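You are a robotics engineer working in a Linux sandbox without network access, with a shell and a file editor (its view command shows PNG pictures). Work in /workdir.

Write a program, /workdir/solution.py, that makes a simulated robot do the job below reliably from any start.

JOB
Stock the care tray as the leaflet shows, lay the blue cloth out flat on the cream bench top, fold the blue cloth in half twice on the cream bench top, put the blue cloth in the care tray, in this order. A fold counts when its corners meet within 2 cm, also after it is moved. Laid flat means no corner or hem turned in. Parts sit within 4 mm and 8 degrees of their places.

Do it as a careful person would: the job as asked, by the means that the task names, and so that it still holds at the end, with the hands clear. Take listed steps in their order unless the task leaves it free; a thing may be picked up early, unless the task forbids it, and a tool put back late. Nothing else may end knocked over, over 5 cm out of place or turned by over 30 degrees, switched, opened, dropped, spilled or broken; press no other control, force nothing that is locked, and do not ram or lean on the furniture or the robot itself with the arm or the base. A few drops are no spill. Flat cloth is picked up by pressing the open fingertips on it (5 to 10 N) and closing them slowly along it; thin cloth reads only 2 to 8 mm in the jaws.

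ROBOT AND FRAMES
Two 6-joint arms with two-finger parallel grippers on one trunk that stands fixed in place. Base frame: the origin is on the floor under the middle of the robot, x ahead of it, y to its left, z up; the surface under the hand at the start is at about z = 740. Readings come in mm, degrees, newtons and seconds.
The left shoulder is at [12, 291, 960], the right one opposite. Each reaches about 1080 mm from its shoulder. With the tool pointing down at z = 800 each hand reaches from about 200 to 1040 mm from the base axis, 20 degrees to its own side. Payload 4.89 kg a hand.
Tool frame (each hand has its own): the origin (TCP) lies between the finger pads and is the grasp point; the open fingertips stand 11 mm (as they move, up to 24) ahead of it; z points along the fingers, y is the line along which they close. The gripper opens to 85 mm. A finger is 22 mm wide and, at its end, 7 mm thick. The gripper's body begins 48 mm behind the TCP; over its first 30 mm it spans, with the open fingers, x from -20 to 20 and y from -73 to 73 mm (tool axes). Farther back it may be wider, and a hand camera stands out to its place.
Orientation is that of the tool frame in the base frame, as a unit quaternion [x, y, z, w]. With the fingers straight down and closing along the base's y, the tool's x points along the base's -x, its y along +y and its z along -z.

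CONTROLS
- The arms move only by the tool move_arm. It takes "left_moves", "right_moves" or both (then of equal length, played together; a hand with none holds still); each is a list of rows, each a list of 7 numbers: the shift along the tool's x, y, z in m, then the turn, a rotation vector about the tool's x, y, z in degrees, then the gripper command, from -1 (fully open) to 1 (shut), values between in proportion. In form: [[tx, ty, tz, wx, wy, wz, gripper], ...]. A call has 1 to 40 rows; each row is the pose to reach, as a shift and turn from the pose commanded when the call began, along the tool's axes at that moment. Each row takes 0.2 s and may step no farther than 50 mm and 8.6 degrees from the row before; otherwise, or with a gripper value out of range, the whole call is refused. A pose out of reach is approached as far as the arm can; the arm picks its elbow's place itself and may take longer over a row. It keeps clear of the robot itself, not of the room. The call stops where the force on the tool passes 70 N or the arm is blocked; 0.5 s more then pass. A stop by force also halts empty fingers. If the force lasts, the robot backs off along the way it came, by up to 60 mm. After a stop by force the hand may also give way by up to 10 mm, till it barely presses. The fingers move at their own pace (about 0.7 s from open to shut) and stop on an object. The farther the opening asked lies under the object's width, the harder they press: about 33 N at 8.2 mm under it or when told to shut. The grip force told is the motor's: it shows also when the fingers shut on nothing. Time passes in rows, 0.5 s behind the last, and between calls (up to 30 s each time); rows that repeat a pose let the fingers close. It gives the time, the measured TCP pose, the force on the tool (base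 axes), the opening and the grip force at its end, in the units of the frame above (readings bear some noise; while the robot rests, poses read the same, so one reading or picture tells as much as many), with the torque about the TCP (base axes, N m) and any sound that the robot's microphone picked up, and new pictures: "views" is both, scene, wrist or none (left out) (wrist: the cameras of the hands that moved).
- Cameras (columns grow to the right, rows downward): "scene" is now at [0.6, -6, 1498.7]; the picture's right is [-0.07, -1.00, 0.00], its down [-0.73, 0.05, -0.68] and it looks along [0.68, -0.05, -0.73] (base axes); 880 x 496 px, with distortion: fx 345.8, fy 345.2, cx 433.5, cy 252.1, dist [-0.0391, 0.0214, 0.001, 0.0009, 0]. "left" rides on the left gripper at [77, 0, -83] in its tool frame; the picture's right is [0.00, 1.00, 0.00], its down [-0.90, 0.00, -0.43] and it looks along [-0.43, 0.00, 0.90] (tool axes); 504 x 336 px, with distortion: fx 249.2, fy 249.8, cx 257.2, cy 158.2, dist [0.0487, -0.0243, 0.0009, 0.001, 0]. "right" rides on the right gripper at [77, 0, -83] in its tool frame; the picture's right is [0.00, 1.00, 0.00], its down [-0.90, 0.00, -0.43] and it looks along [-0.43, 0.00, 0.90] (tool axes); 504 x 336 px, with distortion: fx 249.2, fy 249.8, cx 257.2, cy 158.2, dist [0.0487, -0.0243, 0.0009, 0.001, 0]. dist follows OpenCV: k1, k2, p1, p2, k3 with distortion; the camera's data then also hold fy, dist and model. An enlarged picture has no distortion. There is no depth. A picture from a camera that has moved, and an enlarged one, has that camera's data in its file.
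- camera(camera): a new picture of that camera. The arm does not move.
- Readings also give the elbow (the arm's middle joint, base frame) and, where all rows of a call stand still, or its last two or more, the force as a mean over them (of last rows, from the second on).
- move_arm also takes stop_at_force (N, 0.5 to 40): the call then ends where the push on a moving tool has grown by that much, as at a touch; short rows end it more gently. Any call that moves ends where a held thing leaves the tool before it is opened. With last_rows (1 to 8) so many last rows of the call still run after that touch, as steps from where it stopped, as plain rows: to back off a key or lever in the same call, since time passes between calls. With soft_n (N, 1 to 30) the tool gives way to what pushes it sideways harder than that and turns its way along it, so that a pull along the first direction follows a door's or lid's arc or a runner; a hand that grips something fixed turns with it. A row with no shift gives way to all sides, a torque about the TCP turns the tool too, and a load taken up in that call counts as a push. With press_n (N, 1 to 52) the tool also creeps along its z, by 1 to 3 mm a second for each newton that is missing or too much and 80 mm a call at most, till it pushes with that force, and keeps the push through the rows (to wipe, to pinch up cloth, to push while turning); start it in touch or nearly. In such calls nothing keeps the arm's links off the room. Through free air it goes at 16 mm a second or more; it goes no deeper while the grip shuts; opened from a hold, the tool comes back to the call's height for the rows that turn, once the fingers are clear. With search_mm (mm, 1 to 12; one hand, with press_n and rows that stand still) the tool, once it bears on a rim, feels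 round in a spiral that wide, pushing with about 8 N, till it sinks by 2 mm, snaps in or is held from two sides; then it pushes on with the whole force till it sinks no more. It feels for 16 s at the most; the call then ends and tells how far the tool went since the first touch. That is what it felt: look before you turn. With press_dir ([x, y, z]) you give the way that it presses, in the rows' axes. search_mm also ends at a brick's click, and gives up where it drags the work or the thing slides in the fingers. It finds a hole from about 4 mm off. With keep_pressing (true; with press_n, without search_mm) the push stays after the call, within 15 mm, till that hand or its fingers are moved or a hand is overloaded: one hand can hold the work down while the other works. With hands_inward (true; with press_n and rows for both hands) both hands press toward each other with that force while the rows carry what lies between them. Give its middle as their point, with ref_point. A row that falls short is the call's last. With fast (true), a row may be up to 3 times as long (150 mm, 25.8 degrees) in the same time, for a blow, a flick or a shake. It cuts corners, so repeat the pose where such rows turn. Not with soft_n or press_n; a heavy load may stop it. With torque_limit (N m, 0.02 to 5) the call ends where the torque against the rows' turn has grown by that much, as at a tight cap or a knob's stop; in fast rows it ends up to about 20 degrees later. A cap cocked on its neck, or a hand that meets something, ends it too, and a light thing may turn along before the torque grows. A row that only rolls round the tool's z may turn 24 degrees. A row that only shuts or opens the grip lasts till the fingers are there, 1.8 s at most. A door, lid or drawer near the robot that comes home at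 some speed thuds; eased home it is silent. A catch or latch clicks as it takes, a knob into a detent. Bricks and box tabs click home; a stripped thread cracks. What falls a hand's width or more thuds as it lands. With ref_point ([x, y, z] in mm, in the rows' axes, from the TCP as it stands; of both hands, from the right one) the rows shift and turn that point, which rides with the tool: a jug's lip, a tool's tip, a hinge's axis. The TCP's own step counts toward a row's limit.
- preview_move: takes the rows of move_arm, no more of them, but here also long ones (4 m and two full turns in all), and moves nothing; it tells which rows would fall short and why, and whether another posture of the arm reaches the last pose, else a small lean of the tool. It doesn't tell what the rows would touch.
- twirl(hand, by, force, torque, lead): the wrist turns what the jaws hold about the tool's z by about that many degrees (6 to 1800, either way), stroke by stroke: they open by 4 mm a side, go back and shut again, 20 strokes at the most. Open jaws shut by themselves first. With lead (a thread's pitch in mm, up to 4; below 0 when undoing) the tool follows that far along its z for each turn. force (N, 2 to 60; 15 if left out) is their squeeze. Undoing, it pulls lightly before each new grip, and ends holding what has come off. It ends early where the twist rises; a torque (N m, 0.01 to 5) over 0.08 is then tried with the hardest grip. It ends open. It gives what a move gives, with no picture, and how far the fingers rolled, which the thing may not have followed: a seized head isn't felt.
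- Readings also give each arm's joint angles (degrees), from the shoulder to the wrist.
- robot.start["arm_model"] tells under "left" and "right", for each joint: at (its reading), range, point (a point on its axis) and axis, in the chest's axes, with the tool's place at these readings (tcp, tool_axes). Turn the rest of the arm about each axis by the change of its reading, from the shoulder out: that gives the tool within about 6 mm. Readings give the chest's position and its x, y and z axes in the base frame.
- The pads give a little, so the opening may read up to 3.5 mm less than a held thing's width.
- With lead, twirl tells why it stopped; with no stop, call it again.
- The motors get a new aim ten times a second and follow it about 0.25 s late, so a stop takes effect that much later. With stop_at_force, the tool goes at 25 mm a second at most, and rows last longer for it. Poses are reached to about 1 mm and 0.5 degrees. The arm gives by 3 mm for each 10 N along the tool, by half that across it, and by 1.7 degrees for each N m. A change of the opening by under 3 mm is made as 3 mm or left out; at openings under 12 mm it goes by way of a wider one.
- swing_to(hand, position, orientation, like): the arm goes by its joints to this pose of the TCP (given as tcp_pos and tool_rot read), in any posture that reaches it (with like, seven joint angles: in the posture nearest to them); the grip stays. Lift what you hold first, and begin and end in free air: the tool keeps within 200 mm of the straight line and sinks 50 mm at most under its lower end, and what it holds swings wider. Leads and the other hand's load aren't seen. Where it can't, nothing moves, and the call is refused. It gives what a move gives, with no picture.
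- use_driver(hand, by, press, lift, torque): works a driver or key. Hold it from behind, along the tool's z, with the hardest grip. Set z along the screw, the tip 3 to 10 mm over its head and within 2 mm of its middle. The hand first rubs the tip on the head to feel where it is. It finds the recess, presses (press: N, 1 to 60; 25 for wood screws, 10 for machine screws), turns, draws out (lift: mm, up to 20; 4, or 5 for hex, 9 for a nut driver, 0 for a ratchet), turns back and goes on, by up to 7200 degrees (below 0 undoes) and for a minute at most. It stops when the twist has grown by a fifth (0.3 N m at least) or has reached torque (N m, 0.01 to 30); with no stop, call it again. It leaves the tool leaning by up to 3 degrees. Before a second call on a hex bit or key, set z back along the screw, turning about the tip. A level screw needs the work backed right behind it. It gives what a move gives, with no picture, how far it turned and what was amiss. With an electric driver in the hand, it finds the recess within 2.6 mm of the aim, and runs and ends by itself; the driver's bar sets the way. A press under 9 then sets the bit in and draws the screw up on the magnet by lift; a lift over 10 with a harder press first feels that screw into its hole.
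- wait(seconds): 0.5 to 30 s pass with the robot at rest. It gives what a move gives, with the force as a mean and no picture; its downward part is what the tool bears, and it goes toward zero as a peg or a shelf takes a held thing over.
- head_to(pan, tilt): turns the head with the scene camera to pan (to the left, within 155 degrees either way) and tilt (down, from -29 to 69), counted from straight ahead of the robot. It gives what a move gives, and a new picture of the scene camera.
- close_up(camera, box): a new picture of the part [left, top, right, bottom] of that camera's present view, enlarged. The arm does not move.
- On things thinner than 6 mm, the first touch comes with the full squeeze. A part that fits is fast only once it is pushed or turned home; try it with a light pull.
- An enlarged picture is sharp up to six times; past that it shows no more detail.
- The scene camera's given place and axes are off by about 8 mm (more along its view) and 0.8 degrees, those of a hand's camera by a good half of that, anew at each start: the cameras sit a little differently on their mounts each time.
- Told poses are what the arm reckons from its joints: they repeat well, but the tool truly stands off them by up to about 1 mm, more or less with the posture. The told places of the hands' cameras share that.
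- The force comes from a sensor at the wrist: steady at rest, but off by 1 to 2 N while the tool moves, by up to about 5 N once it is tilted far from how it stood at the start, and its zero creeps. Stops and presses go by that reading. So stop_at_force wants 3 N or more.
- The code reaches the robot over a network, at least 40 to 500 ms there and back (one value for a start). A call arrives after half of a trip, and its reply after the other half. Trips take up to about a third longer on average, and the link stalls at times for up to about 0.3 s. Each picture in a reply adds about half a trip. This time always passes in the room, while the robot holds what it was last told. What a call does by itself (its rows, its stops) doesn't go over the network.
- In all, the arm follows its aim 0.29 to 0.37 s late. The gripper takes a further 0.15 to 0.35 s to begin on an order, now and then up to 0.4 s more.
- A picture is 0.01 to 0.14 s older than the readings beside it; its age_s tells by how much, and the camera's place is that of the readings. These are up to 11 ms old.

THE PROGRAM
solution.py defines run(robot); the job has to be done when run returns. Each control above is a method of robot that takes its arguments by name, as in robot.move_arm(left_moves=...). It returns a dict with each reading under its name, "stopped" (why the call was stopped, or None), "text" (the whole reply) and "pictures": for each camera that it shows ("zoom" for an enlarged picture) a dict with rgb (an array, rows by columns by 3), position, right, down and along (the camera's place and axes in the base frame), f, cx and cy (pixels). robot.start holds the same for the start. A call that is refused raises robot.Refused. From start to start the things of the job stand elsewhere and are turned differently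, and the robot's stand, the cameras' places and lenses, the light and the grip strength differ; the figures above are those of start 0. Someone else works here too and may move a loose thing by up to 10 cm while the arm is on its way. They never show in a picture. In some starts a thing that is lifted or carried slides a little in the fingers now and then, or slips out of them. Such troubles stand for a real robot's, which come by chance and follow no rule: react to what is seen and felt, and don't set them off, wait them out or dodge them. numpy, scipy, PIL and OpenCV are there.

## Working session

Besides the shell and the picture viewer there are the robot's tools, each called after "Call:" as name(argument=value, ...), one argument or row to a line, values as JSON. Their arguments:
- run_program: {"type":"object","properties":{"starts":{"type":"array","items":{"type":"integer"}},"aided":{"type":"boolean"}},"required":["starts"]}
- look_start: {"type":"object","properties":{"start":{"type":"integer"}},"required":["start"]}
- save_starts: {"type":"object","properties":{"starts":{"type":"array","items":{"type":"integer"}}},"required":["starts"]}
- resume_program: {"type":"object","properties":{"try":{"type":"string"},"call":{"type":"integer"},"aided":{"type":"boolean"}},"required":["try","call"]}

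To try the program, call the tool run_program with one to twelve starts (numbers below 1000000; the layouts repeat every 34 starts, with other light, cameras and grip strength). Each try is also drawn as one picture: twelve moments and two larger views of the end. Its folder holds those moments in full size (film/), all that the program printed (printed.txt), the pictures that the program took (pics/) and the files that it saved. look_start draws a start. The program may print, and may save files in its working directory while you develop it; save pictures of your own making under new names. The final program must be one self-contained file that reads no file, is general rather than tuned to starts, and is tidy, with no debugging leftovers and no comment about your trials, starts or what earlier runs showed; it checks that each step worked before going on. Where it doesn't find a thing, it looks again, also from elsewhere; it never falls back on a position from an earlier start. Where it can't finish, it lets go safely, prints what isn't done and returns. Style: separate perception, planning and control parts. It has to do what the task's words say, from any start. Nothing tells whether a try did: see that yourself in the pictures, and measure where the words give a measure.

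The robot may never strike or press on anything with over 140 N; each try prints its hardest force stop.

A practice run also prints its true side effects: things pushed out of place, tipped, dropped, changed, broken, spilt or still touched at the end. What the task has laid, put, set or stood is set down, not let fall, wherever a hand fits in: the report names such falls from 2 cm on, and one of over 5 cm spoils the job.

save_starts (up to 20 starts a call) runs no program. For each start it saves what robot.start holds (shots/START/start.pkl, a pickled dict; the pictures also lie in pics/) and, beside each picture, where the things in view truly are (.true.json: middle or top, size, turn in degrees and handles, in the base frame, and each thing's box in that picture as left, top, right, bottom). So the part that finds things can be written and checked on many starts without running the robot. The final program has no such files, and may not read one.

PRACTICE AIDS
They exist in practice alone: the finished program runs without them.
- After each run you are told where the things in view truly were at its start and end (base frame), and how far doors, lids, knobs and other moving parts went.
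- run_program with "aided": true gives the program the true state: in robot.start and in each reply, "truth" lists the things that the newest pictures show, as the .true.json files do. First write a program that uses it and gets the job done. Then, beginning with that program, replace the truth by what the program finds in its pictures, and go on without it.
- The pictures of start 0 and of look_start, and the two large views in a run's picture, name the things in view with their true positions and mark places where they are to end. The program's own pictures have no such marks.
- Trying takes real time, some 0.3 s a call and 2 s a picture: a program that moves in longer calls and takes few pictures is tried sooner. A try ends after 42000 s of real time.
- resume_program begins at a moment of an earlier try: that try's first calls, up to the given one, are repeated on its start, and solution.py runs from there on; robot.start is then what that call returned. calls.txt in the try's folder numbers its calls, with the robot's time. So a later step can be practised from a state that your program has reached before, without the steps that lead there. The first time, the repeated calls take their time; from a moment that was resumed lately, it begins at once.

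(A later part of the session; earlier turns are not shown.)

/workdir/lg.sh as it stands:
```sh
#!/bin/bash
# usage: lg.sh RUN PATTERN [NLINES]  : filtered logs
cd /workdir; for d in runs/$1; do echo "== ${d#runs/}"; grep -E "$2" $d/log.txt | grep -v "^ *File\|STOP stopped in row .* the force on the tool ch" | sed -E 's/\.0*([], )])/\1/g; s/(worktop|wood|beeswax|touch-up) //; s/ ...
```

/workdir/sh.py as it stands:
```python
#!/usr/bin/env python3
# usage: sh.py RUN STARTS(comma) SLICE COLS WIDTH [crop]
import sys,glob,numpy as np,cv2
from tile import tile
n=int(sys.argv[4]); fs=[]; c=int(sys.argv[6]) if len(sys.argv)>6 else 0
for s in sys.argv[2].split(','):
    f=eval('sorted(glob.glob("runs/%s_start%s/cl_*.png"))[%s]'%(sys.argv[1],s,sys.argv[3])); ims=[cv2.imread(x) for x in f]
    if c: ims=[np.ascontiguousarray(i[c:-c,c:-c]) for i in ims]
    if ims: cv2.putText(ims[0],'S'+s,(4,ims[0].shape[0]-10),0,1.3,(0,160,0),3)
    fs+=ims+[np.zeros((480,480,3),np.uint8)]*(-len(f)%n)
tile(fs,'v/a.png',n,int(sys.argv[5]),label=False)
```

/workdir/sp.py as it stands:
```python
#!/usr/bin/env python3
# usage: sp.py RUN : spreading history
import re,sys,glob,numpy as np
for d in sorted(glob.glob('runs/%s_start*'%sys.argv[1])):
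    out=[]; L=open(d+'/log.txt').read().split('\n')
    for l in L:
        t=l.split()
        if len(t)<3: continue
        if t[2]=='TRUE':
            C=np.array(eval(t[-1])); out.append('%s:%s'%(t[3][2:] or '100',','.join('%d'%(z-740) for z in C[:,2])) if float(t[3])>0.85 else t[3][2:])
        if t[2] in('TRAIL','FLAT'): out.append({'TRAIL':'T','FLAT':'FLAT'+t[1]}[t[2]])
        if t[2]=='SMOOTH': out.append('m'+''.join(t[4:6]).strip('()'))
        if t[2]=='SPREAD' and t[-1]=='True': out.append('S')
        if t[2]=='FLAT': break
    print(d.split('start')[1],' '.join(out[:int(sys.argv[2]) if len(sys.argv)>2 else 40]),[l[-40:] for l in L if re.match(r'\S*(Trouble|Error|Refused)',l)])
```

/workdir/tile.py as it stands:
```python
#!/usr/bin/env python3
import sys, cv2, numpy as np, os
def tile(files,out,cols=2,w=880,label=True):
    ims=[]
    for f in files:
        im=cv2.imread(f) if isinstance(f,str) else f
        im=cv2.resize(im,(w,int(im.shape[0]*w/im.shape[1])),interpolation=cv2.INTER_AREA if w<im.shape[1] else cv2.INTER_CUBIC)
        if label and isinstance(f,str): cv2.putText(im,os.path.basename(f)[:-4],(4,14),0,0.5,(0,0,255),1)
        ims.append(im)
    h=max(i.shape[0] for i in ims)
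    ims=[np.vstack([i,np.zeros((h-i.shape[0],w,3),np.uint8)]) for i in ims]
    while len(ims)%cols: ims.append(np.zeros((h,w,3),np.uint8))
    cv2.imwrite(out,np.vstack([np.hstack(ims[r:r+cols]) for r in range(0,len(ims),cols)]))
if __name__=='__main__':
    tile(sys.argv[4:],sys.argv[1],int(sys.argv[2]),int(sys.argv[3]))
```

Call:
run_program(
  starts=[12,15,16,17,19,20,24,25,26,27,28,29],
  aided=true,
)

```text
start 12: the program ran to its end; ended at 808 s after 441 calls; force stops 0; side effects: none; picture: runs/059_start12/film.png
truly, at the start (base frame, mm): care tray middle [716.0, -210.0, 760.0], turned -100.0 degrees; worktop oil bottle middle [566.0, -492.0, 793.0], turned 49.0 degrees; wood soap bottle middle [714.0, -458.0, 789.0], turned -42.0 degrees; beeswax jar middle [818.0, -490.0, 766.0], turned 66.0 degrees; touch-up stick middle [884.0, -255.0, 775.0], turned 49.0 degrees; touch-up pen middle [889.0, -192.0, 776.0], turned -90.0 degrees; blue cloth middle [691.0, 133.0, 760.0], its own corners [[640.0, 230.0, 745.0], [685.0, 139.0, 741.0], [811.0, 82.0, 741.0], [640.0, 160.0, 781.0]], 19% lying open; cream bench top top [930.0, -50.0, 740.0], turned -90.0 degrees; care tray top [724.0, -165.0, 746.0], turned -100.0 degrees
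truly, at the end (base frame, mm): care tray middle [716.0, -210.0, 760.0], turned -100.0 degrees; worktop oil bottle middle [775.0, -326.0, 799.0], turned -98.0 degrees; wood soap bottle middle [723.0, -318.0, 795.0], turned -99.0 degrees; beeswax jar middle [667.0, -309.0, 772.0], turned -100.0 degrees; touch-up stick middle [617.0, -273.0, 781.0], turned -11.0 degrees; touch-up pen middle [609.0, -325.0, 782.0], turned -69.0 degrees; blue cloth middle [719.0, -165.0, 750.0], its own corners [[645.0, -226.0, 749.0], [647.0, -224.0, 749.0], [641.0, -222.0, 754.0], [631.0, -221.0, 748.0]], 26% lying open; cream bench top top [930.0, -50.0, 740.0], turned -90.0 degrees; care tray top [724.0, -165.0, 746.0], turned -100.0 degrees
Done: the tray is stocked, and the cloth lies folded in it.

start 15: the program ran to its end; ended at 635 s after 418 calls; force stops 0; side effects: none; picture: runs/059_start15/film.png
truly, at the start (base frame, mm): care tray middle [615.0, 207.0, 760.0], turned 81.0 degrees; worktop oil bottle middle [714.0, -143.0, 793.0], turned -107.0 degrees; wood soap bottle middle [710.0, -39.0, 789.0], turned 119.0 degrees; beeswax jar middle [527.0, -154.0, 766.0], turned -32.0 degrees; touch-up stick middle [818.0, 283.0, 775.0], turned -41.0 degrees; touch-up pen middle [823.0, 229.0, 776.0], turned -93.0 degrees; blue cloth middle [636.0, 548.0, 760.0], its own corners [[619.0, 662.0, 743.0], [633.0, 566.0, 741.0], [742.0, 457.0, 741.0], [592.0, 597.0, 776.0]], 19% lying open; cream bench top top [830.0, 350.0, 740.0], turned -90.0 degrees; care tray top [608.0, 161.0, 746.0], turned 81.0 degrees
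truly, at the end (base frame, mm): care tray middle [615.0, 207.0, 760.0], turned 81.0 degrees; worktop oil bottle middle [554.0, 323.0, 799.0], turned 84.0 degrees; wood soap bottle middle [606.0, 315.0, 795.0], turned 82.0 degrees; beeswax jar middle [662.0, 307.0, 772.0], turned 79.0 degrees; touch-up stick middle [714.0, 271.0, 781.0], turned -31.0 degrees; touch-up pen middle [721.0, 323.0, 782.0], turned -42.0 degrees; blue cloth middle [596.0, 148.0, 750.0], its own corners [[544.0, 233.0, 752.0], [541.0, 222.0, 754.0], [538.0, 232.0, 747.0], [545.0, 230.0, 750.0]], 25% lying open; cream bench top top [830.0, 350.0, 740.0], turned -90.0 degrees; care tray top [608.0, 161.0, 746.0], turned 81.0 degrees
Done: the tray is stocked, and the cloth lies folded in it.

start 16: the program ran to its end; ended at 850 s after 524 calls; force stops 0; side effects: none; picture: runs/059_start16/film.png
truly, at the start (base frame, mm): care tray middle [685.0, -122.0, 760.0], turned -93.0 degrees; worktop oil bottle middle [910.0, -194.0, 793.0], turned 123.0 degrees; wood soap bottle middle [608.0, -414.0, 789.0], turned -29.0 degrees; beeswax jar middle [851.0, -406.0, 766.0], turned 21.0 degrees; touch-up stick middle [952.0, -28.0, 775.0], turned -70.0 degrees; touch-up pen middle [884.0, -6.0, 776.0], turned -95.0 degrees; blue cloth middle [736.0, 265.0, 758.0], its own corners [[757.0, 384.0, 743.0], [738.0, 289.0, 741.0], [772.0, 124.0, 741.0], [650.0, 302.0, 741.0]], 29% lying open; cream bench top top [930.0, 50.0, 740.0], turned -90.0 degrees; care tray top [688.0, -76.0, 746.0], turned -93.0 degrees
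truly, at the end (base frame, mm): care tray middle [685.0, -122.0, 760.0], turned -93.0 degrees; worktop oil bottle middle [757.0, -232.0, 799.0], turned -88.0 degrees; wood soap bottle middle [705.0, -229.0, 795.0], turned -91.0 degrees; beeswax jar middle [649.0, -227.0, 772.0], turned -96.0 degrees; touch-up stick middle [594.0, -196.0, 781.0], turned -100.0 degrees; touch-up pen middle [591.0, -249.0, 782.0], turned -175.0 degrees; blue cloth middle [683.0, -72.0, 750.0], its own corners [[610.0, -145.0, 747.0], [619.0, -139.0, 756.0], [619.0, -145.0, 751.0], [618.0, -145.0, 750.0]], 26% lying open; cream bench top top [930.0, 50.0, 740.0], turned -90.0 degrees; care tray top [688.0, -76.0, 746.0], turned -93.0 degrees
Done: the tray is stocked, and the cloth lies folded in it.

start 17: the program ran to its end; ended at 985 s after 527 calls; force stops 0; side effects: none; picture: runs/059_start17/film.png
truly, at the start (base frame, mm): care tray middle [711.0, -68.0, 760.0], turned -96.0 degrees; worktop oil bottle middle [886.0, -84.0, 793.0], turned 92.0 degrees; wood soap bottle middle [936.0, -363.0, 789.0], turned -163.0 degrees; beeswax jar middle [611.0, -400.0, 766.0], turned -79.0 degrees; touch-up stick middle [806.0, -286.0, 775.0], turned -104.0 degrees; touch-up pen middle [911.0, -40.0, 776.0], turned -90.0 degrees; blue cloth middle [773.0, 264.0, 757.0], its own corners [[754.0, 379.0, 741.0], [772.0, 283.0, 741.0], [868.0, 176.0, 741.0], [698.0, 277.0, 741.0]], 27% lying open; cream bench top top [930.0, 100.0, 740.0], turned -90.0 degrees; care tray top [715.0, -22.0, 746.0], turned -96.0 degrees
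truly, at the end (base frame, mm): care tray middle [711.0, -68.0, 760.0], turned -96.0 degrees; worktop oil bottle middle [777.0, -179.0, 799.0], turned -94.0 degrees; wood soap bottle middle [726.0, -175.0, 795.0], turned -93.0 degrees; beeswax jar middle [669.0, -169.0, 772.0], turned -95.0 degrees; touch-up stick middle [615.0, -138.0, 781.0], turned -134.0 degrees; touch-up pen middle [611.0, -190.0, 782.0], turned -170.0 degrees; blue cloth middle [708.0, -20.0, 749.0], its own corners [[632.0, -77.0, 757.0], [635.0, -84.0, 749.0], [633.0, -85.0, 748.0], [632.0, -85.0, 747.0]], 26% lying open; cream bench top top [930.0, 100.0, 740.0], turned -90.0 degrees; care tray top [715.0, -22.0, 746.0], turned -96.0 degrees
Done: the tray is stocked, and the cloth lies folded in it.

start 19: the program ran to its end; ended at 766 s after 432 calls; force stops 0; side effects: none; picture: runs/059_start19/film.png
truly, at the start (base frame, mm): care tray middle [635.0, -97.0, 760.0], turned -97.0 degrees; worktop oil bottle middle [857.0, -147.0, 793.0], turned -96.0 degrees; wood soap bottle middle [632.0, -427.0, 789.0], turned 51.0 degrees; beeswax jar middle [868.0, -320.0, 766.0], turned 155.0 degrees; touch-up stick middle [764.0, -293.0, 775.0], turned 88.0 degrees; touch-up pen middle [815.0, -71.0, 776.0], turned -60.0 degrees; blue cloth middle [753.0, 251.0, 758.0], its own corners [[743.0, 372.0, 741.0], [746.0, 266.0, 741.0], [828.0, 121.0, 741.0], [688.0, 266.0, 747.0]], 21% lying open; cream bench top top [880.0, 50.0, 740.0], turned -90.0 degrees; care tray top [641.0, -51.0, 746.0], turned -97.0 degrees
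truly, at the end (base frame, mm): care tray middle [635.0, -97.0, 760.0], turned -97.0 degrees; worktop oil bottle middle [699.0, -211.0, 799.0], turned -99.0 degrees; wood soap bottle middle [646.0, -204.0, 795.0], turned -96.0 degrees; beeswax jar middle [591.0, -198.0, 772.0], turned -92.0 degrees; touch-up stick middle [539.0, -164.0, 781.0], turned 48.0 degrees; touch-up pen middle [532.0, -216.0, 782.0], turned -39.0 degrees; blue cloth middle [634.0, -50.0, 749.0], its own corners [[554.0, -111.0, 751.0], [556.0, -109.0, 752.0], [564.0, -116.0, 756.0], [560.0, -111.0, 756.0]], 26% lying open; cream bench top top [880.0, 50.0, 740.0], turned -90.0 degrees; care tray top [641.0, -51.0, 746.0], turned -97.0 degrees
Done: the tray is stocked, and the cloth lies folded in it.

start 20: the program ran to its end; ended at 712 s after 436 calls; force stops 0; side effects: none; picture: runs/059_start20/film.png
truly, at the start (base frame, mm): care tray middle [668.0, -93.0, 760.0], turned -86.0 degrees; worktop oil bottle middle [775.0, -347.0, 793.0], turned 77.0 degrees; wood soap bottle middle [661.0, -421.0, 789.0], turned -62.0 degrees; beeswax jar middle [866.0, -207.0, 766.0], turned -35.0 degrees; touch-up stick middle [926.0, -28.0, 775.0], turned 29.0 degrees; touch-up pen middle [842.0, -16.0, 776.0], turned -116.0 degrees; blue cloth middle [706.0, 282.0, 758.0], its own corners [[662.0, 395.0, 742.0], [666.0, 292.0, 741.0], [807.0, 206.0, 741.0], [695.0, 300.0, 788.0]], 20% lying open; cream bench top top [880.0, 100.0, 740.0], turned -90.0 degrees; care tray top [664.0, -47.0, 746.0], turned -86.0 degrees
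truly, at the end (base frame, mm): care tray middle [667.0, -93.0, 760.0], turned -86.0 degrees; worktop oil bottle middle [753.0, -192.0, 799.0], turned -86.0 degrees; wood soap bottle middle [701.0, -195.0, 795.0], turned -85.0 degrees; beeswax jar middle [643.0, -199.0, 772.0], turned -85.0 degrees; touch-up stick middle [586.0, -177.0, 781.0], turned 18.0 degrees; touch-up pen middle [589.0, -229.0, 782.0], turned -96.0 degrees; blue cloth middle [663.0, -46.0, 749.0], its own corners [[602.0, -124.0, 750.0], [599.0, -117.0, 749.0], [598.0, -123.0, 749.0], [598.0, -112.0, 753.0]], 26% lying open; cream bench top top [880.0, 100.0, 740.0], turned -90.0 degrees; care tray top [664.0, -47.0, 746.0], turned -86.0 degrees
Done: the tray is stocked, and the cloth lies folded in it.

start 24: the program ran to its end; ended at 803 s after 437 calls; force stops 0; side effects: none; picture: runs/059_start24/film.png
truly, at the start (base frame, mm): care tray middle [663.0, -136.0, 760.0], turned -90.0 degrees; worktop oil bottle middle [873.0, -234.0, 793.0], turned -29.0 degrees; wood soap bottle middle [587.0, -331.0, 789.0], turned 114.0 degrees; beeswax jar middle [851.0, -425.0, 766.0], turned -123.0 degrees; touch-up stick middle [835.0, -55.0, 775.0], turned 113.0 degrees; touch-up pen middle [831.0, -166.0, 776.0], turned -87.0 degrees; blue cloth middle [761.0, 163.0, 756.0], its own corners [[725.0, 276.0, 741.0], [708.0, 180.0, 743.0], [853.0, 53.0, 741.0], [749.0, 198.0, 769.0]], 23% lying open; cream bench top top [880.0, 0.0, 740.0], turned -90.0 degrees; care tray top [663.0, -90.0, 746.0], turned -90.0 degrees
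truly, at the end (base frame, mm): care tray middle [663.0, -136.0, 760.0], turned -90.0 degrees; worktop oil bottle middle [741.0, -241.0, 799.0], turned -89.0 degrees; wood soap bottle middle [690.0, -241.0, 795.0], turned -89.0 degrees; beeswax jar middle [632.0, -242.0, 772.0], turned -90.0 degrees; touch-up stick middle [577.0, -216.0, 781.0], turned 63.0 degrees; touch-up pen middle [577.0, -267.0, 782.0], turned -57.0 degrees; blue cloth middle [656.0, -92.0, 749.0], its own corners [[589.0, -161.0, 753.0], [591.0, -156.0, 749.0], [587.0, -164.0, 748.0], [587.0, -159.0, 748.0]], 27% lying open; cream bench top top [880.0, 0.0, 740.0], turned -90.0 degrees; care tray top [663.0, -90.0, 746.0], turned -90.0 degrees
Done: the tray is stocked, and the cloth lies folded in it.

start 25: the program ran to its end; ended at 1483 s after 897 calls; force stops 0; side effects: none; picture: runs/059_start25/film.png
truly, at the start (base frame, mm): care tray middle [720.0, -110.0, 760.0], turned -96.0 degrees; worktop oil bottle middle [812.0, -433.0, 793.0], turned 65.0 degrees; wood soap bottle middle [628.0, -344.0, 789.0], turned -40.0 degrees; beeswax jar middle [700.0, -380.0, 766.0], turned 13.0 degrees; touch-up stick middle [955.0, -417.0, 775.0], turned -41.0 degrees; touch-up pen middle [875.0, -9.0, 776.0], turned -100.0 degrees; blue cloth middle [812.0, 202.0, 759.0], its own corners [[804.0, 322.0, 743.0], [825.0, 218.0, 741.0], [907.0, 103.0, 741.0], [772.0, 250.0, 758.0]], 21% lying open; cream bench top top [930.0, 50.0, 740.0], turned -90.0 degrees; care tray top [725.0, -64.0, 746.0], turned -96.0 degrees
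truly, at the end (base frame, mm): care tray middle [720.0, -110.0, 760.0], turned -96.0 degrees; worktop oil bottle middle [788.0, -221.0, 799.0], turned -95.0 degrees; wood soap bottle middle [735.0, -217.0, 795.0], turned -92.0 degrees; beeswax jar middle [679.0, -211.0, 772.0], turned -97.0 degrees; touch-up stick middle [626.0, -180.0, 781.0], turned -60.0 degrees; touch-up pen middle [620.0, -231.0, 782.0], turned 138.0 degrees; blue cloth middle [716.0, -62.0, 750.0], its own corners [[643.0, -128.0, 755.0], [643.0, -126.0, 753.0], [641.0, -129.0, 747.0], [645.0, -119.0, 763.0]], 26% lying open; cream bench top top [930.0, 50.0, 740.0], turned -90.0 degrees; care tray top [725.0, -64.0, 746.0], turned -96.0 degrees
Done: the tray is stocked, and the cloth lies folded in it.

start 26: the program ran to its end; ended at 890 s after 498 calls; force stops 0; side effects: none; picture: runs/059_start26/film.png
truly, at the start (base frame, mm): care tray middle [655.0, -142.0, 760.0], turned -89.0 degrees; worktop oil bottle middle [637.0, -401.0, 793.0], turned 92.0 degrees; wood soap bottle middle [529.0, -493.0, 789.0], turned -57.0 degrees; beeswax jar middle [710.0, -389.0, 766.0], turned -57.0 degrees; touch-up stick middle [946.0, -110.0, 775.0], turned -5.0 degrees; touch-up pen middle [870.0, -128.0, 776.0], turned -105.0 degrees; blue cloth middle [697.0, 176.0, 758.0], its own corners [[627.0, 281.0, 741.0], [682.0, 180.0, 741.0], [822.0, 132.0, 741.0], [633.0, 143.0, 741.0]], 26% lying open; cream bench top top [880.0, 0.0, 740.0], turned -90.0 degrees; care tray top [654.0, -96.0, 746.0], turned -89.0 degrees
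truly, at the end (base frame, mm): care tray middle [655.0, -142.0, 760.0], turned -89.0 degrees; worktop oil bottle middle [735.0, -246.0, 799.0], turned -87.0 degrees; wood soap bottle middle [684.0, -247.0, 795.0], turned -85.0 degrees; beeswax jar middle [626.0, -248.0, 772.0], turned -86.0 degrees; touch-up stick middle [570.0, -223.0, 781.0], turned -35.0 degrees; touch-up pen middle [570.0, -274.0, 782.0], turned -75.0 degrees; blue cloth middle [647.0, -94.0, 750.0], its own corners [[582.0, -171.0, 753.0], [582.0, -160.0, 751.0], [579.0, -167.0, 747.0], [585.0, -160.0, 761.0]], 27% lying open; cream bench top top [880.0, 0.0, 740.0], turned -90.0 degrees; care tray top [654.0, -96.0, 746.0], turned -89.0 degrees
Done: the tray is stocked, and the cloth lies folded in it.

start 27: the program ran to its end; ended at 158 s after 147 calls; force stops 0; side effects: none; picture: runs/059_start27/film.png
truly, at the start (base frame, mm): care tray middle [670.0, -28.0, 760.0], turned 94.0 degrees; worktop oil bottle middle [865.0, -66.0, 793.0], turned 150.0 degrees; wood soap bottle middle [703.0, -324.0, 789.0], turned -4.0 degrees; beeswax jar middle [881.0, -274.0, 766.0], turned -159.0 degrees; touch-up stick middle [840.0, -147.0, 775.0], turned 13.0 degrees; touch-up pen middle [826.0, 17.0, 776.0], turned -126.0 degrees; blue cloth middle [782.0, 367.0, 759.0], its own corners [[778.0, 469.0, 741.0], [751.0, 388.0, 741.0], [838.0, 284.0, 745.0], [754.0, 409.0, 750.0]], 17% lying open; cream bench top top [930.0, 150.0, 740.0], turned -90.0 degrees; care tray top [674.0, -74.0, 746.0], turned 94.0 degrees
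truly, at the end (base frame, mm): care tray middle [670.0, -27.0, 760.0], turned 94.0 degrees; worktop oil bottle middle [583.0, 73.0, 799.0], turned 89.0 degrees; wood soap bottle middle [600.0, -40.0, 762.0], turned -147.0 degrees; beeswax jar middle [881.0, -274.0, 766.0], turned -159.0 degrees; touch-up stick middle [840.0, -147.0, 775.0], turned 13.0 degrees; touch-up pen middle [826.0, 17.0, 776.0], turned -126.0 degrees; blue cloth middle [782.0, 367.0, 759.0], its own corners [[778.0, 469.0, 741.0], [751.0, 388.0, 741.0], [838.0, 284.0, 745.0], [754.0, 409.0, 750.0]], 17% lying open; cream bench top top [930.0, 150.0, 740.0], turned -90.0 degrees; care tray top [673.0, -73.0, 746.0], turned 94.0 degrees
Stopped: the wood soap bottle is not in its hole. Not done: put the wood soap bottle in its hole; put the beeswax jar in its hole; put the touch-up stick in its hole; put the touch-up pen in its hole; lay the cloth out flat; fold it in half; fold it in half again; put it in the tray.

start 28: the program ran to its end; ended at 672 s after 440 calls; force stops 0; side effects: none; picture: runs/059_start28/film.png
truly, at the start (base frame, mm): care tray middle [705.0, -130.0, 760.0], turned -98.0 degrees; worktop oil bottle middle [932.0, -103.0, 793.0], turned -146.0 degrees; wood soap bottle middle [662.0, -366.0, 789.0], turned 14.0 degrees; beeswax jar middle [900.0, -301.0, 766.0], turned -61.0 degrees; touch-up stick middle [748.0, -340.0, 775.0], turned -153.0 degrees; touch-up pen middle [968.0, -14.0, 776.0], turned -108.0 degrees; blue cloth middle [724.0, 268.0, 756.0], its own corners [[712.0, 379.0, 741.0], [693.0, 291.0, 741.0], [819.0, 159.0, 741.0], [637.0, 283.0, 741.0]], 30% lying open; cream bench top top [930.0, 50.0, 740.0],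 turned -90.0 degrees; care tray top [711.0, -84.0, 746.0], turned -98.0 degrees
truly, at the end (base frame, mm): care tray middle [705.0, -130.0, 760.0], turned -98.0 degrees; worktop oil bottle middle [768.0, -245.0, 799.0], turned -110.0 degrees; wood soap bottle middle [715.0, -237.0, 795.0], turned -99.0 degrees; beeswax jar middle [659.0, -229.0, 772.0], turned -96.0 degrees; touch-up stick middle [606.0, -195.0, 781.0], turned 166.0 degrees; touch-up pen middle [600.0, -248.0, 782.0], turned 122.0 degrees; blue cloth middle [693.0, -83.0, 750.0], its own corners [[605.0, -135.0, 747.0], [614.0, -134.0, 757.0], [615.0, -143.0, 752.0], [614.0, -139.0, 747.0]], 26% lying open; cream bench top top [930.0, 50.0, 740.0], turned -90.0 degrees; care tray top [711.0, -84.0, 746.0], turned -98.0 degrees
Done: the tray is stocked, and the cloth lies folded in it.

start 29: the program ran to its end; ended at 744 s after 453 calls; force stops 0; side effects: none; picture: runs/059_start29/film.png
truly, at the start (base frame, mm): care tray middle [678.0, -56.0, 760.0], turned -87.0 degrees; worktop oil bottle middle [907.0, -111.0, 793.0], turned -150.0 degrees; wood soap bottle middle [769.0, -424.0, 789.0], turned 149.0 degrees; beeswax jar middle [581.0, -305.0, 766.0], turned -81.0 degrees; touch-up stick middle [737.0, -323.0, 775.0], turned 48.0 degrees; touch-up pen middle [898.0, 64.0, 776.0], turned -84.0 degrees; blue cloth middle [705.0, 289.0, 759.0], its own corners [[702.0, 409.0, 741.0], [715.0, 309.0, 741.0], [779.0, 179.0, 741.0], [685.0, 313.0, 772.0]], 20% lying open; cream bench top top [880.0, 100.0, 740.0], turned -90.0 degrees; care tray top [676.0, -10.0, 746.0], turned -87.0 degrees
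truly, at the end (base frame, mm): care tray middle [678.0, -56.0, 760.0], turned -87.0 degrees; worktop oil bottle middle [761.0, -157.0, 799.0], turned -99.0 degrees; wood soap bottle middle [711.0, -160.0, 795.0], turned -84.0 degrees; beeswax jar middle [652.0, -162.0, 772.0], turned -85.0 degrees; touch-up stick middle [596.0, -141.0, 781.0], turned 19.0 degrees; touch-up pen middle [598.0, -191.0, 782.0], turned -174.0 degrees; blue cloth middle [661.0, -11.0, 750.0], its own corners [[608.0, -95.0, 749.0], [598.0, -85.0, 750.0], [602.0, -92.0, 748.0], [607.0, -83.0, 749.0]], 26% lying open; cream bench top top [880.0, 100.0, 740.0], turned -90.0 degrees; care tray top [676.0, -10.0, 746.0], turned -87.0 degrees
Done: the tray is stocked, and the cloth lies folded in it.
```

```bash
cd /workdir; W=150 ./lg.sh '059_start*' 'GAP (fold|stow)|BOTCH|GLANCE|ANEW|LOST|SHORT|NOWAY|RECOVER|SOUND' | sed -E 's/ sil (\[[^]]*\]) \[[^]]*\]/ \1/; s/^[0-9]+ //'; ./sp.py 059 | cut -c1-260
```

```text
== 059_start12
#345 GAP fold ((4 [-4,-0,1]) (12 [-11,2,4])) [284,147,303,139] 7.26 0.50
#392 GAP fold 8 [3,0,1,2] [[2,5,1],[-2,6,2],[-3,-1,4]] [147,150,153,142] 6.61 0.26
#440 GAP stow 16 [3,0,1,2] [[14,-5,1],[16,-3,1],[10,-1,6]] [144,154,148,157] 4.67 0.27
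== 059_start15
#325 GAP fold ((7 [-5,5,0]) (11 [-7,4,7])) [291,142,301,143] 3.42 0.51
#372 GAP fold 15 [2,0,3,1] [[-4,1,3],[-4,-5,3],[-14,4,5]] [150,146,149,150] 7.88 0.27
#417 GAP stow 13 [2,3,0,1] [[7,-2,3],[6,1,5],[3,-10,7]] [146,150,149,148] 2.94 0.26
== 059_start16
#431 GAP fold ((17 [-7,-3,15]) (6 [1,-3,5])) [295,146,297,143] 2.32 0.51
#475 GAP fold 15 [0,3,2,1] [[-3,1,4],[-3,-0,5],[-9,3,11]] [146,145,149,145] 3.32 0.26
#523 GAP stow 14 [0,3,2,1] [[8,-0,3],[9,-0,4],[9,6,9]] [142,152,145,161] 2.61 0.27
== 059_start17
#437 GAP fold ((5 [2,-1,4]) (18 [-10,1,15])) [291,146,299,143] 5.82 0.51
#481 GAP fold 11 [3,2,1,0] [[0,0,1],[-0,5,3],[-6,-2,9]] [148,150,149,147] 5.28 0.27
#526 GAP stow 13 [3,2,1,0] [[1,-0,1],[3,1,2],[0,8,10]] [148,149,146,147] 1.41 0.26
== 059_start19
#339 GAP fold ((5 [1,5,0]) (6 [-6,-2,0])) [294,145,298,144] 3.46 0.51
#386 GAP fold 10 [0,1,2,3] [[-4,-0,1],[2,7,6],[-0,1,6]] [147,150,150,148] 3.01 0.27
#431 GAP stow 12 [0,1,2,3] [[2,2,1],[10,-5,5],[6,0,5]] [144,149,148,156] 3.32 0.27
== 059_start20
#181 LOST 5.60
#340 GAP fold ((7 [0,-7,0]) (5 [0,-2,5])) [292,145,300,142] 3.41 0.51
#390 GAP fold 13 [1,2,0,3] [[6,-2,0],[5,0,2],[-6,-3,5]] [145,147,153,144] 2.94 0.26
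#435 GAP stow 13 [1,2,0,3] [[-1,-6,0],[3,-7,1],[-1,5,4]] [145,145,149,145] 4.53 0.26
== 059_start24
#347 GAP fold ((5 [4,3,2]) (16 [-10,6,11])) [287,144,303,141] 7.42 0.51
#391 GAP fold 8 [2,3,1,0] [[-8,1,0],[-6,3,1],[-3,-1,4]] [147,149,148,139] 6.38 0.26
#436 GAP stow 9 [2,3,1,0] [[0,5,0],[4,8,1],[2,3,5]] [143,150,148,154] 3.08 0.27
== 059_start25
#80 LOST 31.2
#166    SOUND (heard: thud)
#166 LOST 36.3
#243 LOST 4.70
#263    SOUND (heard: thud)
#263 LOST 5.50
#762    SHORT {'right': '[-7.8,-21.2,3]'} (right hand out of reach, approached as far as the arm can: row 20 (row 20: the arm would meet the othe
#807 GAP fold ((10 [2,-5,8]) (16 [-3,1,16])) [293,144,298,147] 3.77 0.52
#851 GAP fold 23 [2,1,0,3] [[-3,-3,5],[-1,-2,7],[-10,-2,21]] [150,148,152,147] 5.96 0.27
#896 GAP stow 19 [2,1,0,3] [[2,3,6],[2,1,8],[4,10,16]] [144,152,147,152] 2.68 0.27
== 059_start26
#408 GAP fold ((11 [-4,-8,6]) (2 [1,-1,2])) [293,143,301,146] 4.93 0.51
#452 GAP fold 15 [2,1,0,3] [[-8,3,3],[4,-1,6],[-6,1,14]] [146,146,150,147] 3.57 0.26
#497 GAP stow 17 [2,1,0,3] [[3,7,4],[3,-4,6],[6,7,14]] [145,152,150,154] 2.28 0.27
== 059_start27
#98 LOST 22.7
== 059_start28
#350 GAP fold ((4 [-1,-4,1]) (4 [-3,2,2])) [293,142,300,143] 2.79 0.51
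#394 GAP fold 14 [0,3,2,1] [[-3,1,1],[-0,1,6],[-10,-2,9]] [144,147,152,143] 5.93 0.26
#439 GAP stow 14 [0,3,2,1] [[9,-4,0],[10,-8,5],[9,1,10]] [144,150,149,158] 5.62 0.27
== 059_start29
#243    SHORT {'left': '[47.6,-2,-14.6]'} (left hand out of reach, approached as far as the arm can: row 2 (row 2: the arm would meet the other ar
#363 GAP fold ((12 [-8,-9,2]) (12 [-9,-7,2])) [294,145,298,143] 4.67 0.51
#407 GAP fold 12 [2,1,3,0] [[-8,-1,2],[-10,6,2],[-0,3,4]] [144,141,154,141] 8.85 0.26
#452 GAP stow 14 [2,0,3,1] [[6,-3,1],[5,9,1],[-4,7,2]] [149,153,150,147] 4.41 0.27
12 19 T 29 T 41 S 56 S 91:3,1,1,11 m32 90:2,1,1,3 m01 95:1,1,1,3 m32 94:2,1,1,3 m30 98:1,1,3,3 FLAT#301 []
15 19 T 32 S 31 S 55 S 93:17,1,2,3 m03 96:4,1,2,2 m12 98:4,1,1,2 FLAT#281 []
16 29 S 47 S 45 S 86:6,1,1,5 m32 93:5,1,1,2 m01 95:1,1,1,2 m21 95:3,1,1,3 m32 96:1,1,1,3 S 93:2,1,1,2 m32 97:1,1,1,1 m01 98:1,1,1,1 m21 98:1,1,1,1 m01 98:1,1,1,1 FLAT#387 []
17 27 T 36 T 37 S 36 S 92:1,1,12,1 m21 97:1,1,9,2 m32 98:1,1,6,1 m32 98:1,1,7,1 m32 98:1,1,7,1 S 93:1,1,7,1 S 95:4,1,9,1 m30 98:3,1,9,1 m21 99:3,1,6,1 m10 99:3,1,6,1 FLAT#390 []
19 21 T 40 S 54 S 87:11,11,5,1 m03 91:5,12,5,11 m23 92:7,12,4,1 m12 95:8,10,4,3 m23 97:8,10,3,6 FLAT#295 []
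20 20 T 39 S 39 S 94:1,1,8,3 m23 97:1,1,6,1 m10 98:1,1,6,1 FLAT#296 []
24 23 T 32 S 68 S 93:4,6,6,3 m21 97:4,1,4,3 m30 98:3,1,4,3 m10 98:3,1,4,3 m30 98:2,1,4,3 FLAT#303 []
25 21 T 40 T 37 S 78 S 93:5,2,1,1 m32 96:4,0,1,3 m21 96:4,1,1,2 m01 97:2,1,1,2 m32 97:3,1,1,2 S 95:3,1,1,1 S 92:5,1,1,2 m10 98:4,1,2,2 m23 98:4,1,1,2 m10 98:4,1,1,2 m03 99:4,1,1,2 S 95:3,1,2,3 m10 98:2,1,2,2 m23 98:2,1,2,3 m10 98:2,1,1,3 m10 98:2,1,2,3 S []
26 26 T 42 S 52 S 90:6,22,1,1 m23 93:5,22,1,1 m10 96:2,15,1,1 m03 97:1,15,1,1 m10 97:1,15,1,1 S 93:7,1,1,1 m10 98:5,1,1,1 m23 99:6,1,1,1 m03 98:5,1,1,1 m10 99:5,1,1,1 FLAT#364 []
27  [' the wood soap bottle is not in its hole']
28 30 S 43 S 89:1,1,8,1 m32 95:1,1,7,5 m01 97:1,1,7,5 m21 97:1,1,5,5 FLAT#303 []
29 20 T 28 T 34 S 41 S 74 S 76 S 96:9,14,2,2 m21 98:9,5,1,2 m30 99:5,6,1,1 FLAT#319 []
```

```bash
cd /workdir && W=170 ./lg.sh '059_start27' '.' 70; for s in 28 29 16; do W=150 ./lg.sh 059_start$s '.' 1000 | head -12; done
```

```text
== 059_start27
8 #4 leaflet 0.81
54 #47 leaflet 0.80
62 #52 measure oil bottle 0.86 ([866,-64.8,740] [0,0,1]) [1,1.3,-0]
65 #55 measure oil bottle 0.73 ([865,-64.5,740] [-0,0,1]) [-0,1.5,-0]
69 #58 measure oil bottle 0.70 ([866.4,-66.1,740] [0,-0,1]) [1.4,-0.1,0]
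69 #58 label 63 60.0
72 #61 measure oil bottle 0.77 ([865.5,-65,740.1] [0,0,1]) [0.5,1.1,0.1]
80 #65 grip 38.4 24.1
86 #73  held 4 true ([1.5,-0.2,3.3] 0 90)
86 #75 tray 0.40 [0.5,-0.6,0] 94.3 ([0.8,0.6,-20] 94)
91 #78 down [-0.4,0.8,-0.3] [-0.5,0,0.7]
98 #85 measure soap bottle 0.93 ([703.4,-323.8,740] [0,0,1]) [0.5,0.3,0]
98 #85 label 266 266.0
101 #88 measure soap bottle 0.81 ([703.8,-324.6,740.2] [-0,-0,1]) [0.7,-0.8,0.2]
109 #92 grip 30.8 24.6
115 #98    STOP stopped in row 15 (right hand): the held thing left the tool; the commanded pose is now the measured one
115 #98 LOST 22.7
124 #103 search soap bottle 0.69 ([603.3,-47.2,746] [0,0,1])
124 #104 measure soap bottle 0.74 ([601.5,-40.2,746] [0,0,1]) [1.5,-0.2,33]
124 #104 search soap bottle 0.78 ([582.3,-8.2,762] [0.5,-0.9,0])
124 #105 measure soap bottle 0.69 ([584.3,-13.9,762] [0.5,-0.8,0]) [10.7,-15.2,0]
127 #108 measure soap bottle 0.70 ([600.3,-40.2,746] [-0,0,1]) [0.3,-0.2,33]
129 #111 measure soap bottle 0.51 ([620.7,-46,746] [0,-0,1]) [20.7,-6,33]
132 #114 measure soap bottle 0.63 ([601.1,-37.2,746] [0,-0,1]) [1.2,2.8,33]
132 #114 label 273 123.0
134 #117 measure soap bottle 0.66 ([602.5,-56.8,746] [-0,0,1]) [2.5,-16.8,33]
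141 #120 search soap bottle 0.35 ([624.8,-64.7,746] [0,0,1])
141 #121 measure soap bottle 0.69 ([627.2,-62.9,746] [-0,-0,1]) [27.2,-22.9,33]
141 #121 search soap bottle 0.83 ([628.3,-82.6,762] [-0.5,0.9,0])
141 #122 measure soap bottle 0.87 ([626.8,-79.7,762] [-0.5,0.8,-0]) [0.4,1.6,-0]
141 #122 righting None
143 #124 search soap bottle 0.33 ([624.8,-64.7,746] [0,0,1])
143 #125 measure soap bottle 0.69 ([627.7,-63,746] [0,-0,1]) [27.7,-23,33]
143 #125 search soap bottle 0.81 ([624.8,-79.1,762] [-0.5,0.9,0])
143 #126 measure soap bottle 0.86 ([626.7,-79.7,761.9] [-0.5,0.8,-0]) [0.2,1.5,-0.1]
143 #126 righting None
145 #128 search soap bottle 0.33 ([624.8,-64.7,746] [0,0,1])
145 #129 measure soap bottle 0.78 ([634.6,-60.6,746] [-0,0,1]) [34.5,-20.6,33]
145 #129 search soap bottle 0.82 ([628.3,-82.6,762] [-0.5,0.9,0])
145 #130 measure soap bottle 0.81 ([627.3,-80.6,762] [-0.5,0.8,0]) [0.7,0.5,0]
145 #130 righting None
147 #132 search soap bottle 0.34 ([624.8,-64.7,746] [0,0,1])
147 #133 measure soap bottle 0.71 ([619,-67.2,746] [-0,0,1]) [19,-27.1,33]
147 #133 search soap bottle 0.83 ([628.3,-82.6,762] [-0.5,0.9,0])
147 #134 measure soap bottle 0.82 ([626.7,-80.2,762] [-0.5,0.8,-0]) [0.3,1.1,-0]
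147 #134 righting None
149 #136 search soap bottle 0.33 ([624.8,-64.7,746] [0,0,1])
149 #137 measure soap bottle 0.73 ([634.3,-62.5,746] [0,0,1]) [34.3,-22.5,33]
149 #137 search soap bottle 0.80 ([628.3,-82.6,762] [-0.5,0.9,0])
149 #138 measure soap bottle 0.84 ([635.1,-92.8,762] [-0.5,0.8,0]) [8.2,-11.8,-0]
149 #138 righting None
151 #140 search soap bottle 0.34 ([624.8,-64.7,746] [0,0,1])
151 #141 measure soap bottle 0.73 ([633.1,-60.3,746] [0,-0,1]) [33.1,-20.3,33]
151 #141 search soap bottle 0.84 ([628.3,-82.6,762] [-0.5,0.9,0])
151 #142 measure soap bottle 0.85 ([626.8,-80.2,762] [-0.5,0.8,-0]) [0.4,1.1,-0]
151 #142 righting None
154 #144 search soap bottle 0.33 ([628.3,-64.7,746] [0,0,1])
154 #145 measure soap bottle 0.70 ([619.8,-66.8,746] [-0,-0,1]) [19.8,-26.8,33]
154 #145 search soap bottle 0.83 ([628.3,-82.6,762] [-0.5,0.9,0])
154 #146 measure soap bottle 0.87 ([626.9,-79.7,762] [-0.5,0.8,-0]) [0.5,1.6,-0]
154 #146 righting None
154 #146 Traceback (most recent call last):
stocking.run()
~~~~~~~~~~~~^^
raise Trouble(f"the {kind.name} is not in its hole")
<run_path>.Trouble: the soap bottle is not in its hole
== 059_start28
7 #4 leaflet 0.73
56 #47 leaflet 0.78
64 #52 measure oil bottle 0.85 ([932.9,-103.7,740] [0,0,1]) [0.9,-0.7,-0]
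67 #55 measure oil bottle 0.69 ([932.3,-103.3,740] [-0,0,1]) [0.3,-0.3,-0]
72 #58 measure oil bottle 0.68 ([933.2,-103.9,740.1] [0,-0,1]) [1.2,-1,0.1]
72 #58 label 135 124.0
75 #61 measure oil bottle 0.79 ([932.2,-104.1,740] [0,-0,1]) [0.3,-1.1,-0]
84 #65 grip 38.9 30.6
88 #75 tray 0.32 [-0.5,0,0] 261.9 ([0.2,-0.4,-20] -98)
93 #78 down [0.1,-0.4,0.1] [0.3,-0.3,0.2]
98 #85 measure soap bottle 0.88 ([663.1,-365.9,740] [0,0,1]) [1.1,0.2,-0]
== 059_start29
7 #4 leaflet 0.74
54 #47 leaflet 0.76
62 #52 measure oil bottle 0.85 ([907.8,-110.5,740] [0,0,1]) [0.8,0.5,0]
64 #55 measure oil bottle 0.80 ([906.9,-108.4,740] [-0,0,1]) [-0.1,2.6,0]
67 #58 measure oil bottle 0.67 ([903.2,-105.1,740] [-0,0,1]) [-3.8,5.9,-0]
67 #58 label 132 120.0
71 #61 measure oil bottle 0.86 ([907.9,-110.8,740] [0,-0,1]) [0.9,0.1,0]
78 #65 grip 38.7 25.0
82 #75 tray 0.31 [-0.6,0.7,0] 272.8 ([0.3,0.2,-20] -87)
87 #78 down [0.4,0.4,-0.2] [0,0.2,0.6]
93 #85 measure soap bottle 0.90 ([769.9,-424.1,740.1] [0,0,1]) [1,-0,0.1]
== 059_start16
7 #4 leaflet 0.73
57 #47 leaflet 0.74
64 #52 measure oil bottle 0.85 ([911.1,-194.2,740] [0,0,1]) [1.2,-0.2,0]
67 #55 measure oil bottle 0.78 ([910.6,-194,740] [-0,0,1]) [0.6,0.1,0]
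67 #55 label 27 33.0
72 #58 measure oil bottle 0.88 ([910.5,-195.6,740] [-0,-0,1]) [0.4,-1.6,0]
80 #62 grip 38.8 26.9
87 #72 tray 0.30 [-0.1,-0.3,0] 267 ([0.6,-0.5,-20] -93)
93 #75 down [0.4,-0.3,0.2] [-0.4,-0.2,1.4]
98 #82 measure soap bottle 0.91 ([609,-413.9,740.1] [0,0,1]) [1.1,0.2,0.1]
98 #82 label 240 241.0
```

```bash
cd /workdir && for s in 25 17 16; do W=110 ./lg.sh 059_start$s 'FACT' 100 | sed -E 's/^[0-9]+ //' | awk 'NR==1 || $4>=0.97' | head -22; done; grep -h SHORT runs/059*/log.txt | cut -c1-420; W=170 ./lg.sh 059_start29 '.' 1000 | grep -B4 -A3 SHORT | cut -c1-170; W=170 ./lg.sh 059_start25 '.' 1000 | grep -B3 -A2 SHORT| cut -c1-170; ./sh.py 059 25 8:38:2 5 310
```

```text
== 059_start25
#453 FACT 0.99 0.97 sides [290,268,269,289] skew -37.2 blunt [3,2,27,5]
#469 FACT 0.99 0.97 sides [287,266,275,288] skew -37.4 blunt [3,2,24,5]
#522 FACT 1.01 0.98 sides [272,270,291,290] skew 32.1 blunt [1,28,-0,3]
#535 FACT 1.01 0.98 sides [270,274,289,289] skew 32.4 blunt [1,27,-1,3]
#551 FACT 1.01 0.98 sides [270,274,291,290] skew 31.4 blunt [1,23,-1,2]
#564 FACT 1.01 0.99 sides [272,273,289,290] skew 31.9 blunt [1,27,-0,2]
#594 FACT 1 0.98 sides [271,290,284,271] skew -31.1 blunt [28,-1,8,5]
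#607 FACT 1 0.98 sides [270,273,289,281] skew 31.3 blunt [5,29,-1,7]
#623 FACT 1 0.98 sides [269,292,284,274] skew -29.5 blunt [28,1,6,5]
#639 FACT 1 0.98 sides [272,292,282,271] skew -29.7 blunt [28,1,7,5]
#669 FACT 1.01 0.99 sides [271,271,292,285] skew 26.8 blunt [5,28,1,4]
#682 FACT 1 0.98 sides [268,274,291,284] skew 28 blunt [5,26,-1,4]
#698 FACT 1.01 0.98 sides [271,270,291,284] skew 29.1 blunt [5,29,1,4]
#711 FACT 1 0.98 sides [270,272,291,284] skew 27.6 blunt [6,29,1,4]
#747 FACT 1.01 0.99 sides [289,284,291,288] skew 6.24 blunt [1,7,2,1]
#760 FACT 1.02 0.99 sides [291,288,292,288] skew 4.28 blunt [2,6,3,-1]
#774 FACT 1 0.98 sides [287,287,284,291] skew 9.42 blunt [2,5,3,-1]
#788 FACT 1.01 0.98 sides [288,288,285,282] skew 6.52 blunt [5,6,3,2]
== 059_start17
#269 FACT 1 0.97 sides [285,275,280,288] skew 21 blunt [7,18,4,-1]
#288 FACT 1.01 0.98 sides [284,277,288,290] skew 19.5 blunt [5,17,5,1]
#301 FACT 1.01 0.98 sides [281,278,288,289] skew 19 blunt [6,17,5,1]
#314 FACT 1.01 0.98 sides [285,275,288,291] skew 17.9 blunt [6,16,4,1]
#358 FACT 1 0.98 sides [289,285,290,287] skew -9.55 blunt [-3,4,3,-2]
#374 FACT 1.01 0.99 sides [292,284,291,292] skew -8.07 blunt [3,4,2,3]
#390 FACT 1.01 0.99 sides [291,286,291,293] skew -5.95 blunt [3,5,2,2]
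#401 FACT 1.01 0.98 sides [292,287,287,291] skew -6.50 blunt [4,4,1,4]
#418 FACT 1.01 0.97 sides [283,283,292,288] skew -15.7 blunt [10,4,2,2]
== 059_start16
#342 FACT 0.99 0.97 sides [286,287,286,288] skew 11.2 blunt [-1,4,1,2]
#355 FACT 0.99 0.98 sides [288,289,286,284] skew 11.3 blunt [-1,4,2,2]
#371 FACT 1 0.98 sides [287,289,284,288] skew 13.2 blunt [1,5,1,2]
#387 FACT 1 0.98 sides [289,289,287,285] skew 12.4 blunt [1,4,2,2]
 1210 #762    SHORT {'right': '[-7.8,-21.2,3.]'} (right hand out of reach, approached as far as the arm can: row 20 (row 20: the arm would meet the other arm; short by 22.0 mm and 0.0 degrees) right joints allow a turn about the tool's z of: [140.0, -210.0])
  315 #243    SHORT {'left': '[47.6,-2.,-14.6]'} (left hand out of reach, approached as far as the arm can: row 2 (row 2: the arm would meet the other arm; short by 18.0 mm and 0.0 degrees) left joints allow a turn about the tool's z of: [130.0, -210.0])
288 #230    tension 2 308 0.73 2.40 1.90
306 #240 TRUE 0.41 [[508,302,741],[765,388,742],[767,593,748],[733,476,753]]
306 #240 edge 38 [-0.3,433.6,-0] 0.03 [0.3,0.4]
306 #240 SPREAD (([515.8,302.6] 12.1 0.95) ([764.8,388.3] 103.7 0.82)) 263.3 True
315 #243    SHORT {'left': '[47.6,-2,-14.6]'} (left hand out of reach, approached as far as the arm can: row 2 (row 2: the arm would meet the other arm; short by 18 mm an
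327 #248 pinched ((1.90 6) (2.40 7.40)) ((left 1.90 5.60 0) (right 2.40 7.30 0))
334 #251    tension 1 239.8 1.47 1.60 2.40
349 #258 TRUE 0.74 [[765,166,741],[928,359,748],[713,557,741],[676,438,747]]
1200 #760 TRUE 0.99 [[555,304,744],[756,514,741],[972,312,741],[769,101,741]]
1200 #760 FACT 1.02 0.99 sides [291,288,292,288] skew 4.28 blunt [2,6,3,-1]
1200 #760 FLAT
1210 #762    SHORT {'right': '[-7.8,-21.2,3]'} (right hand out of reach, approached as far as the arm can: row 20 (row 20: the arm would meet the other arm; short by 22 m
1216 #767 agrees 1 190
1225 #769 SHIFT ((0 0 [2,0.5,0.8]) (0 0 [0.3,2.1,0.4]))
```

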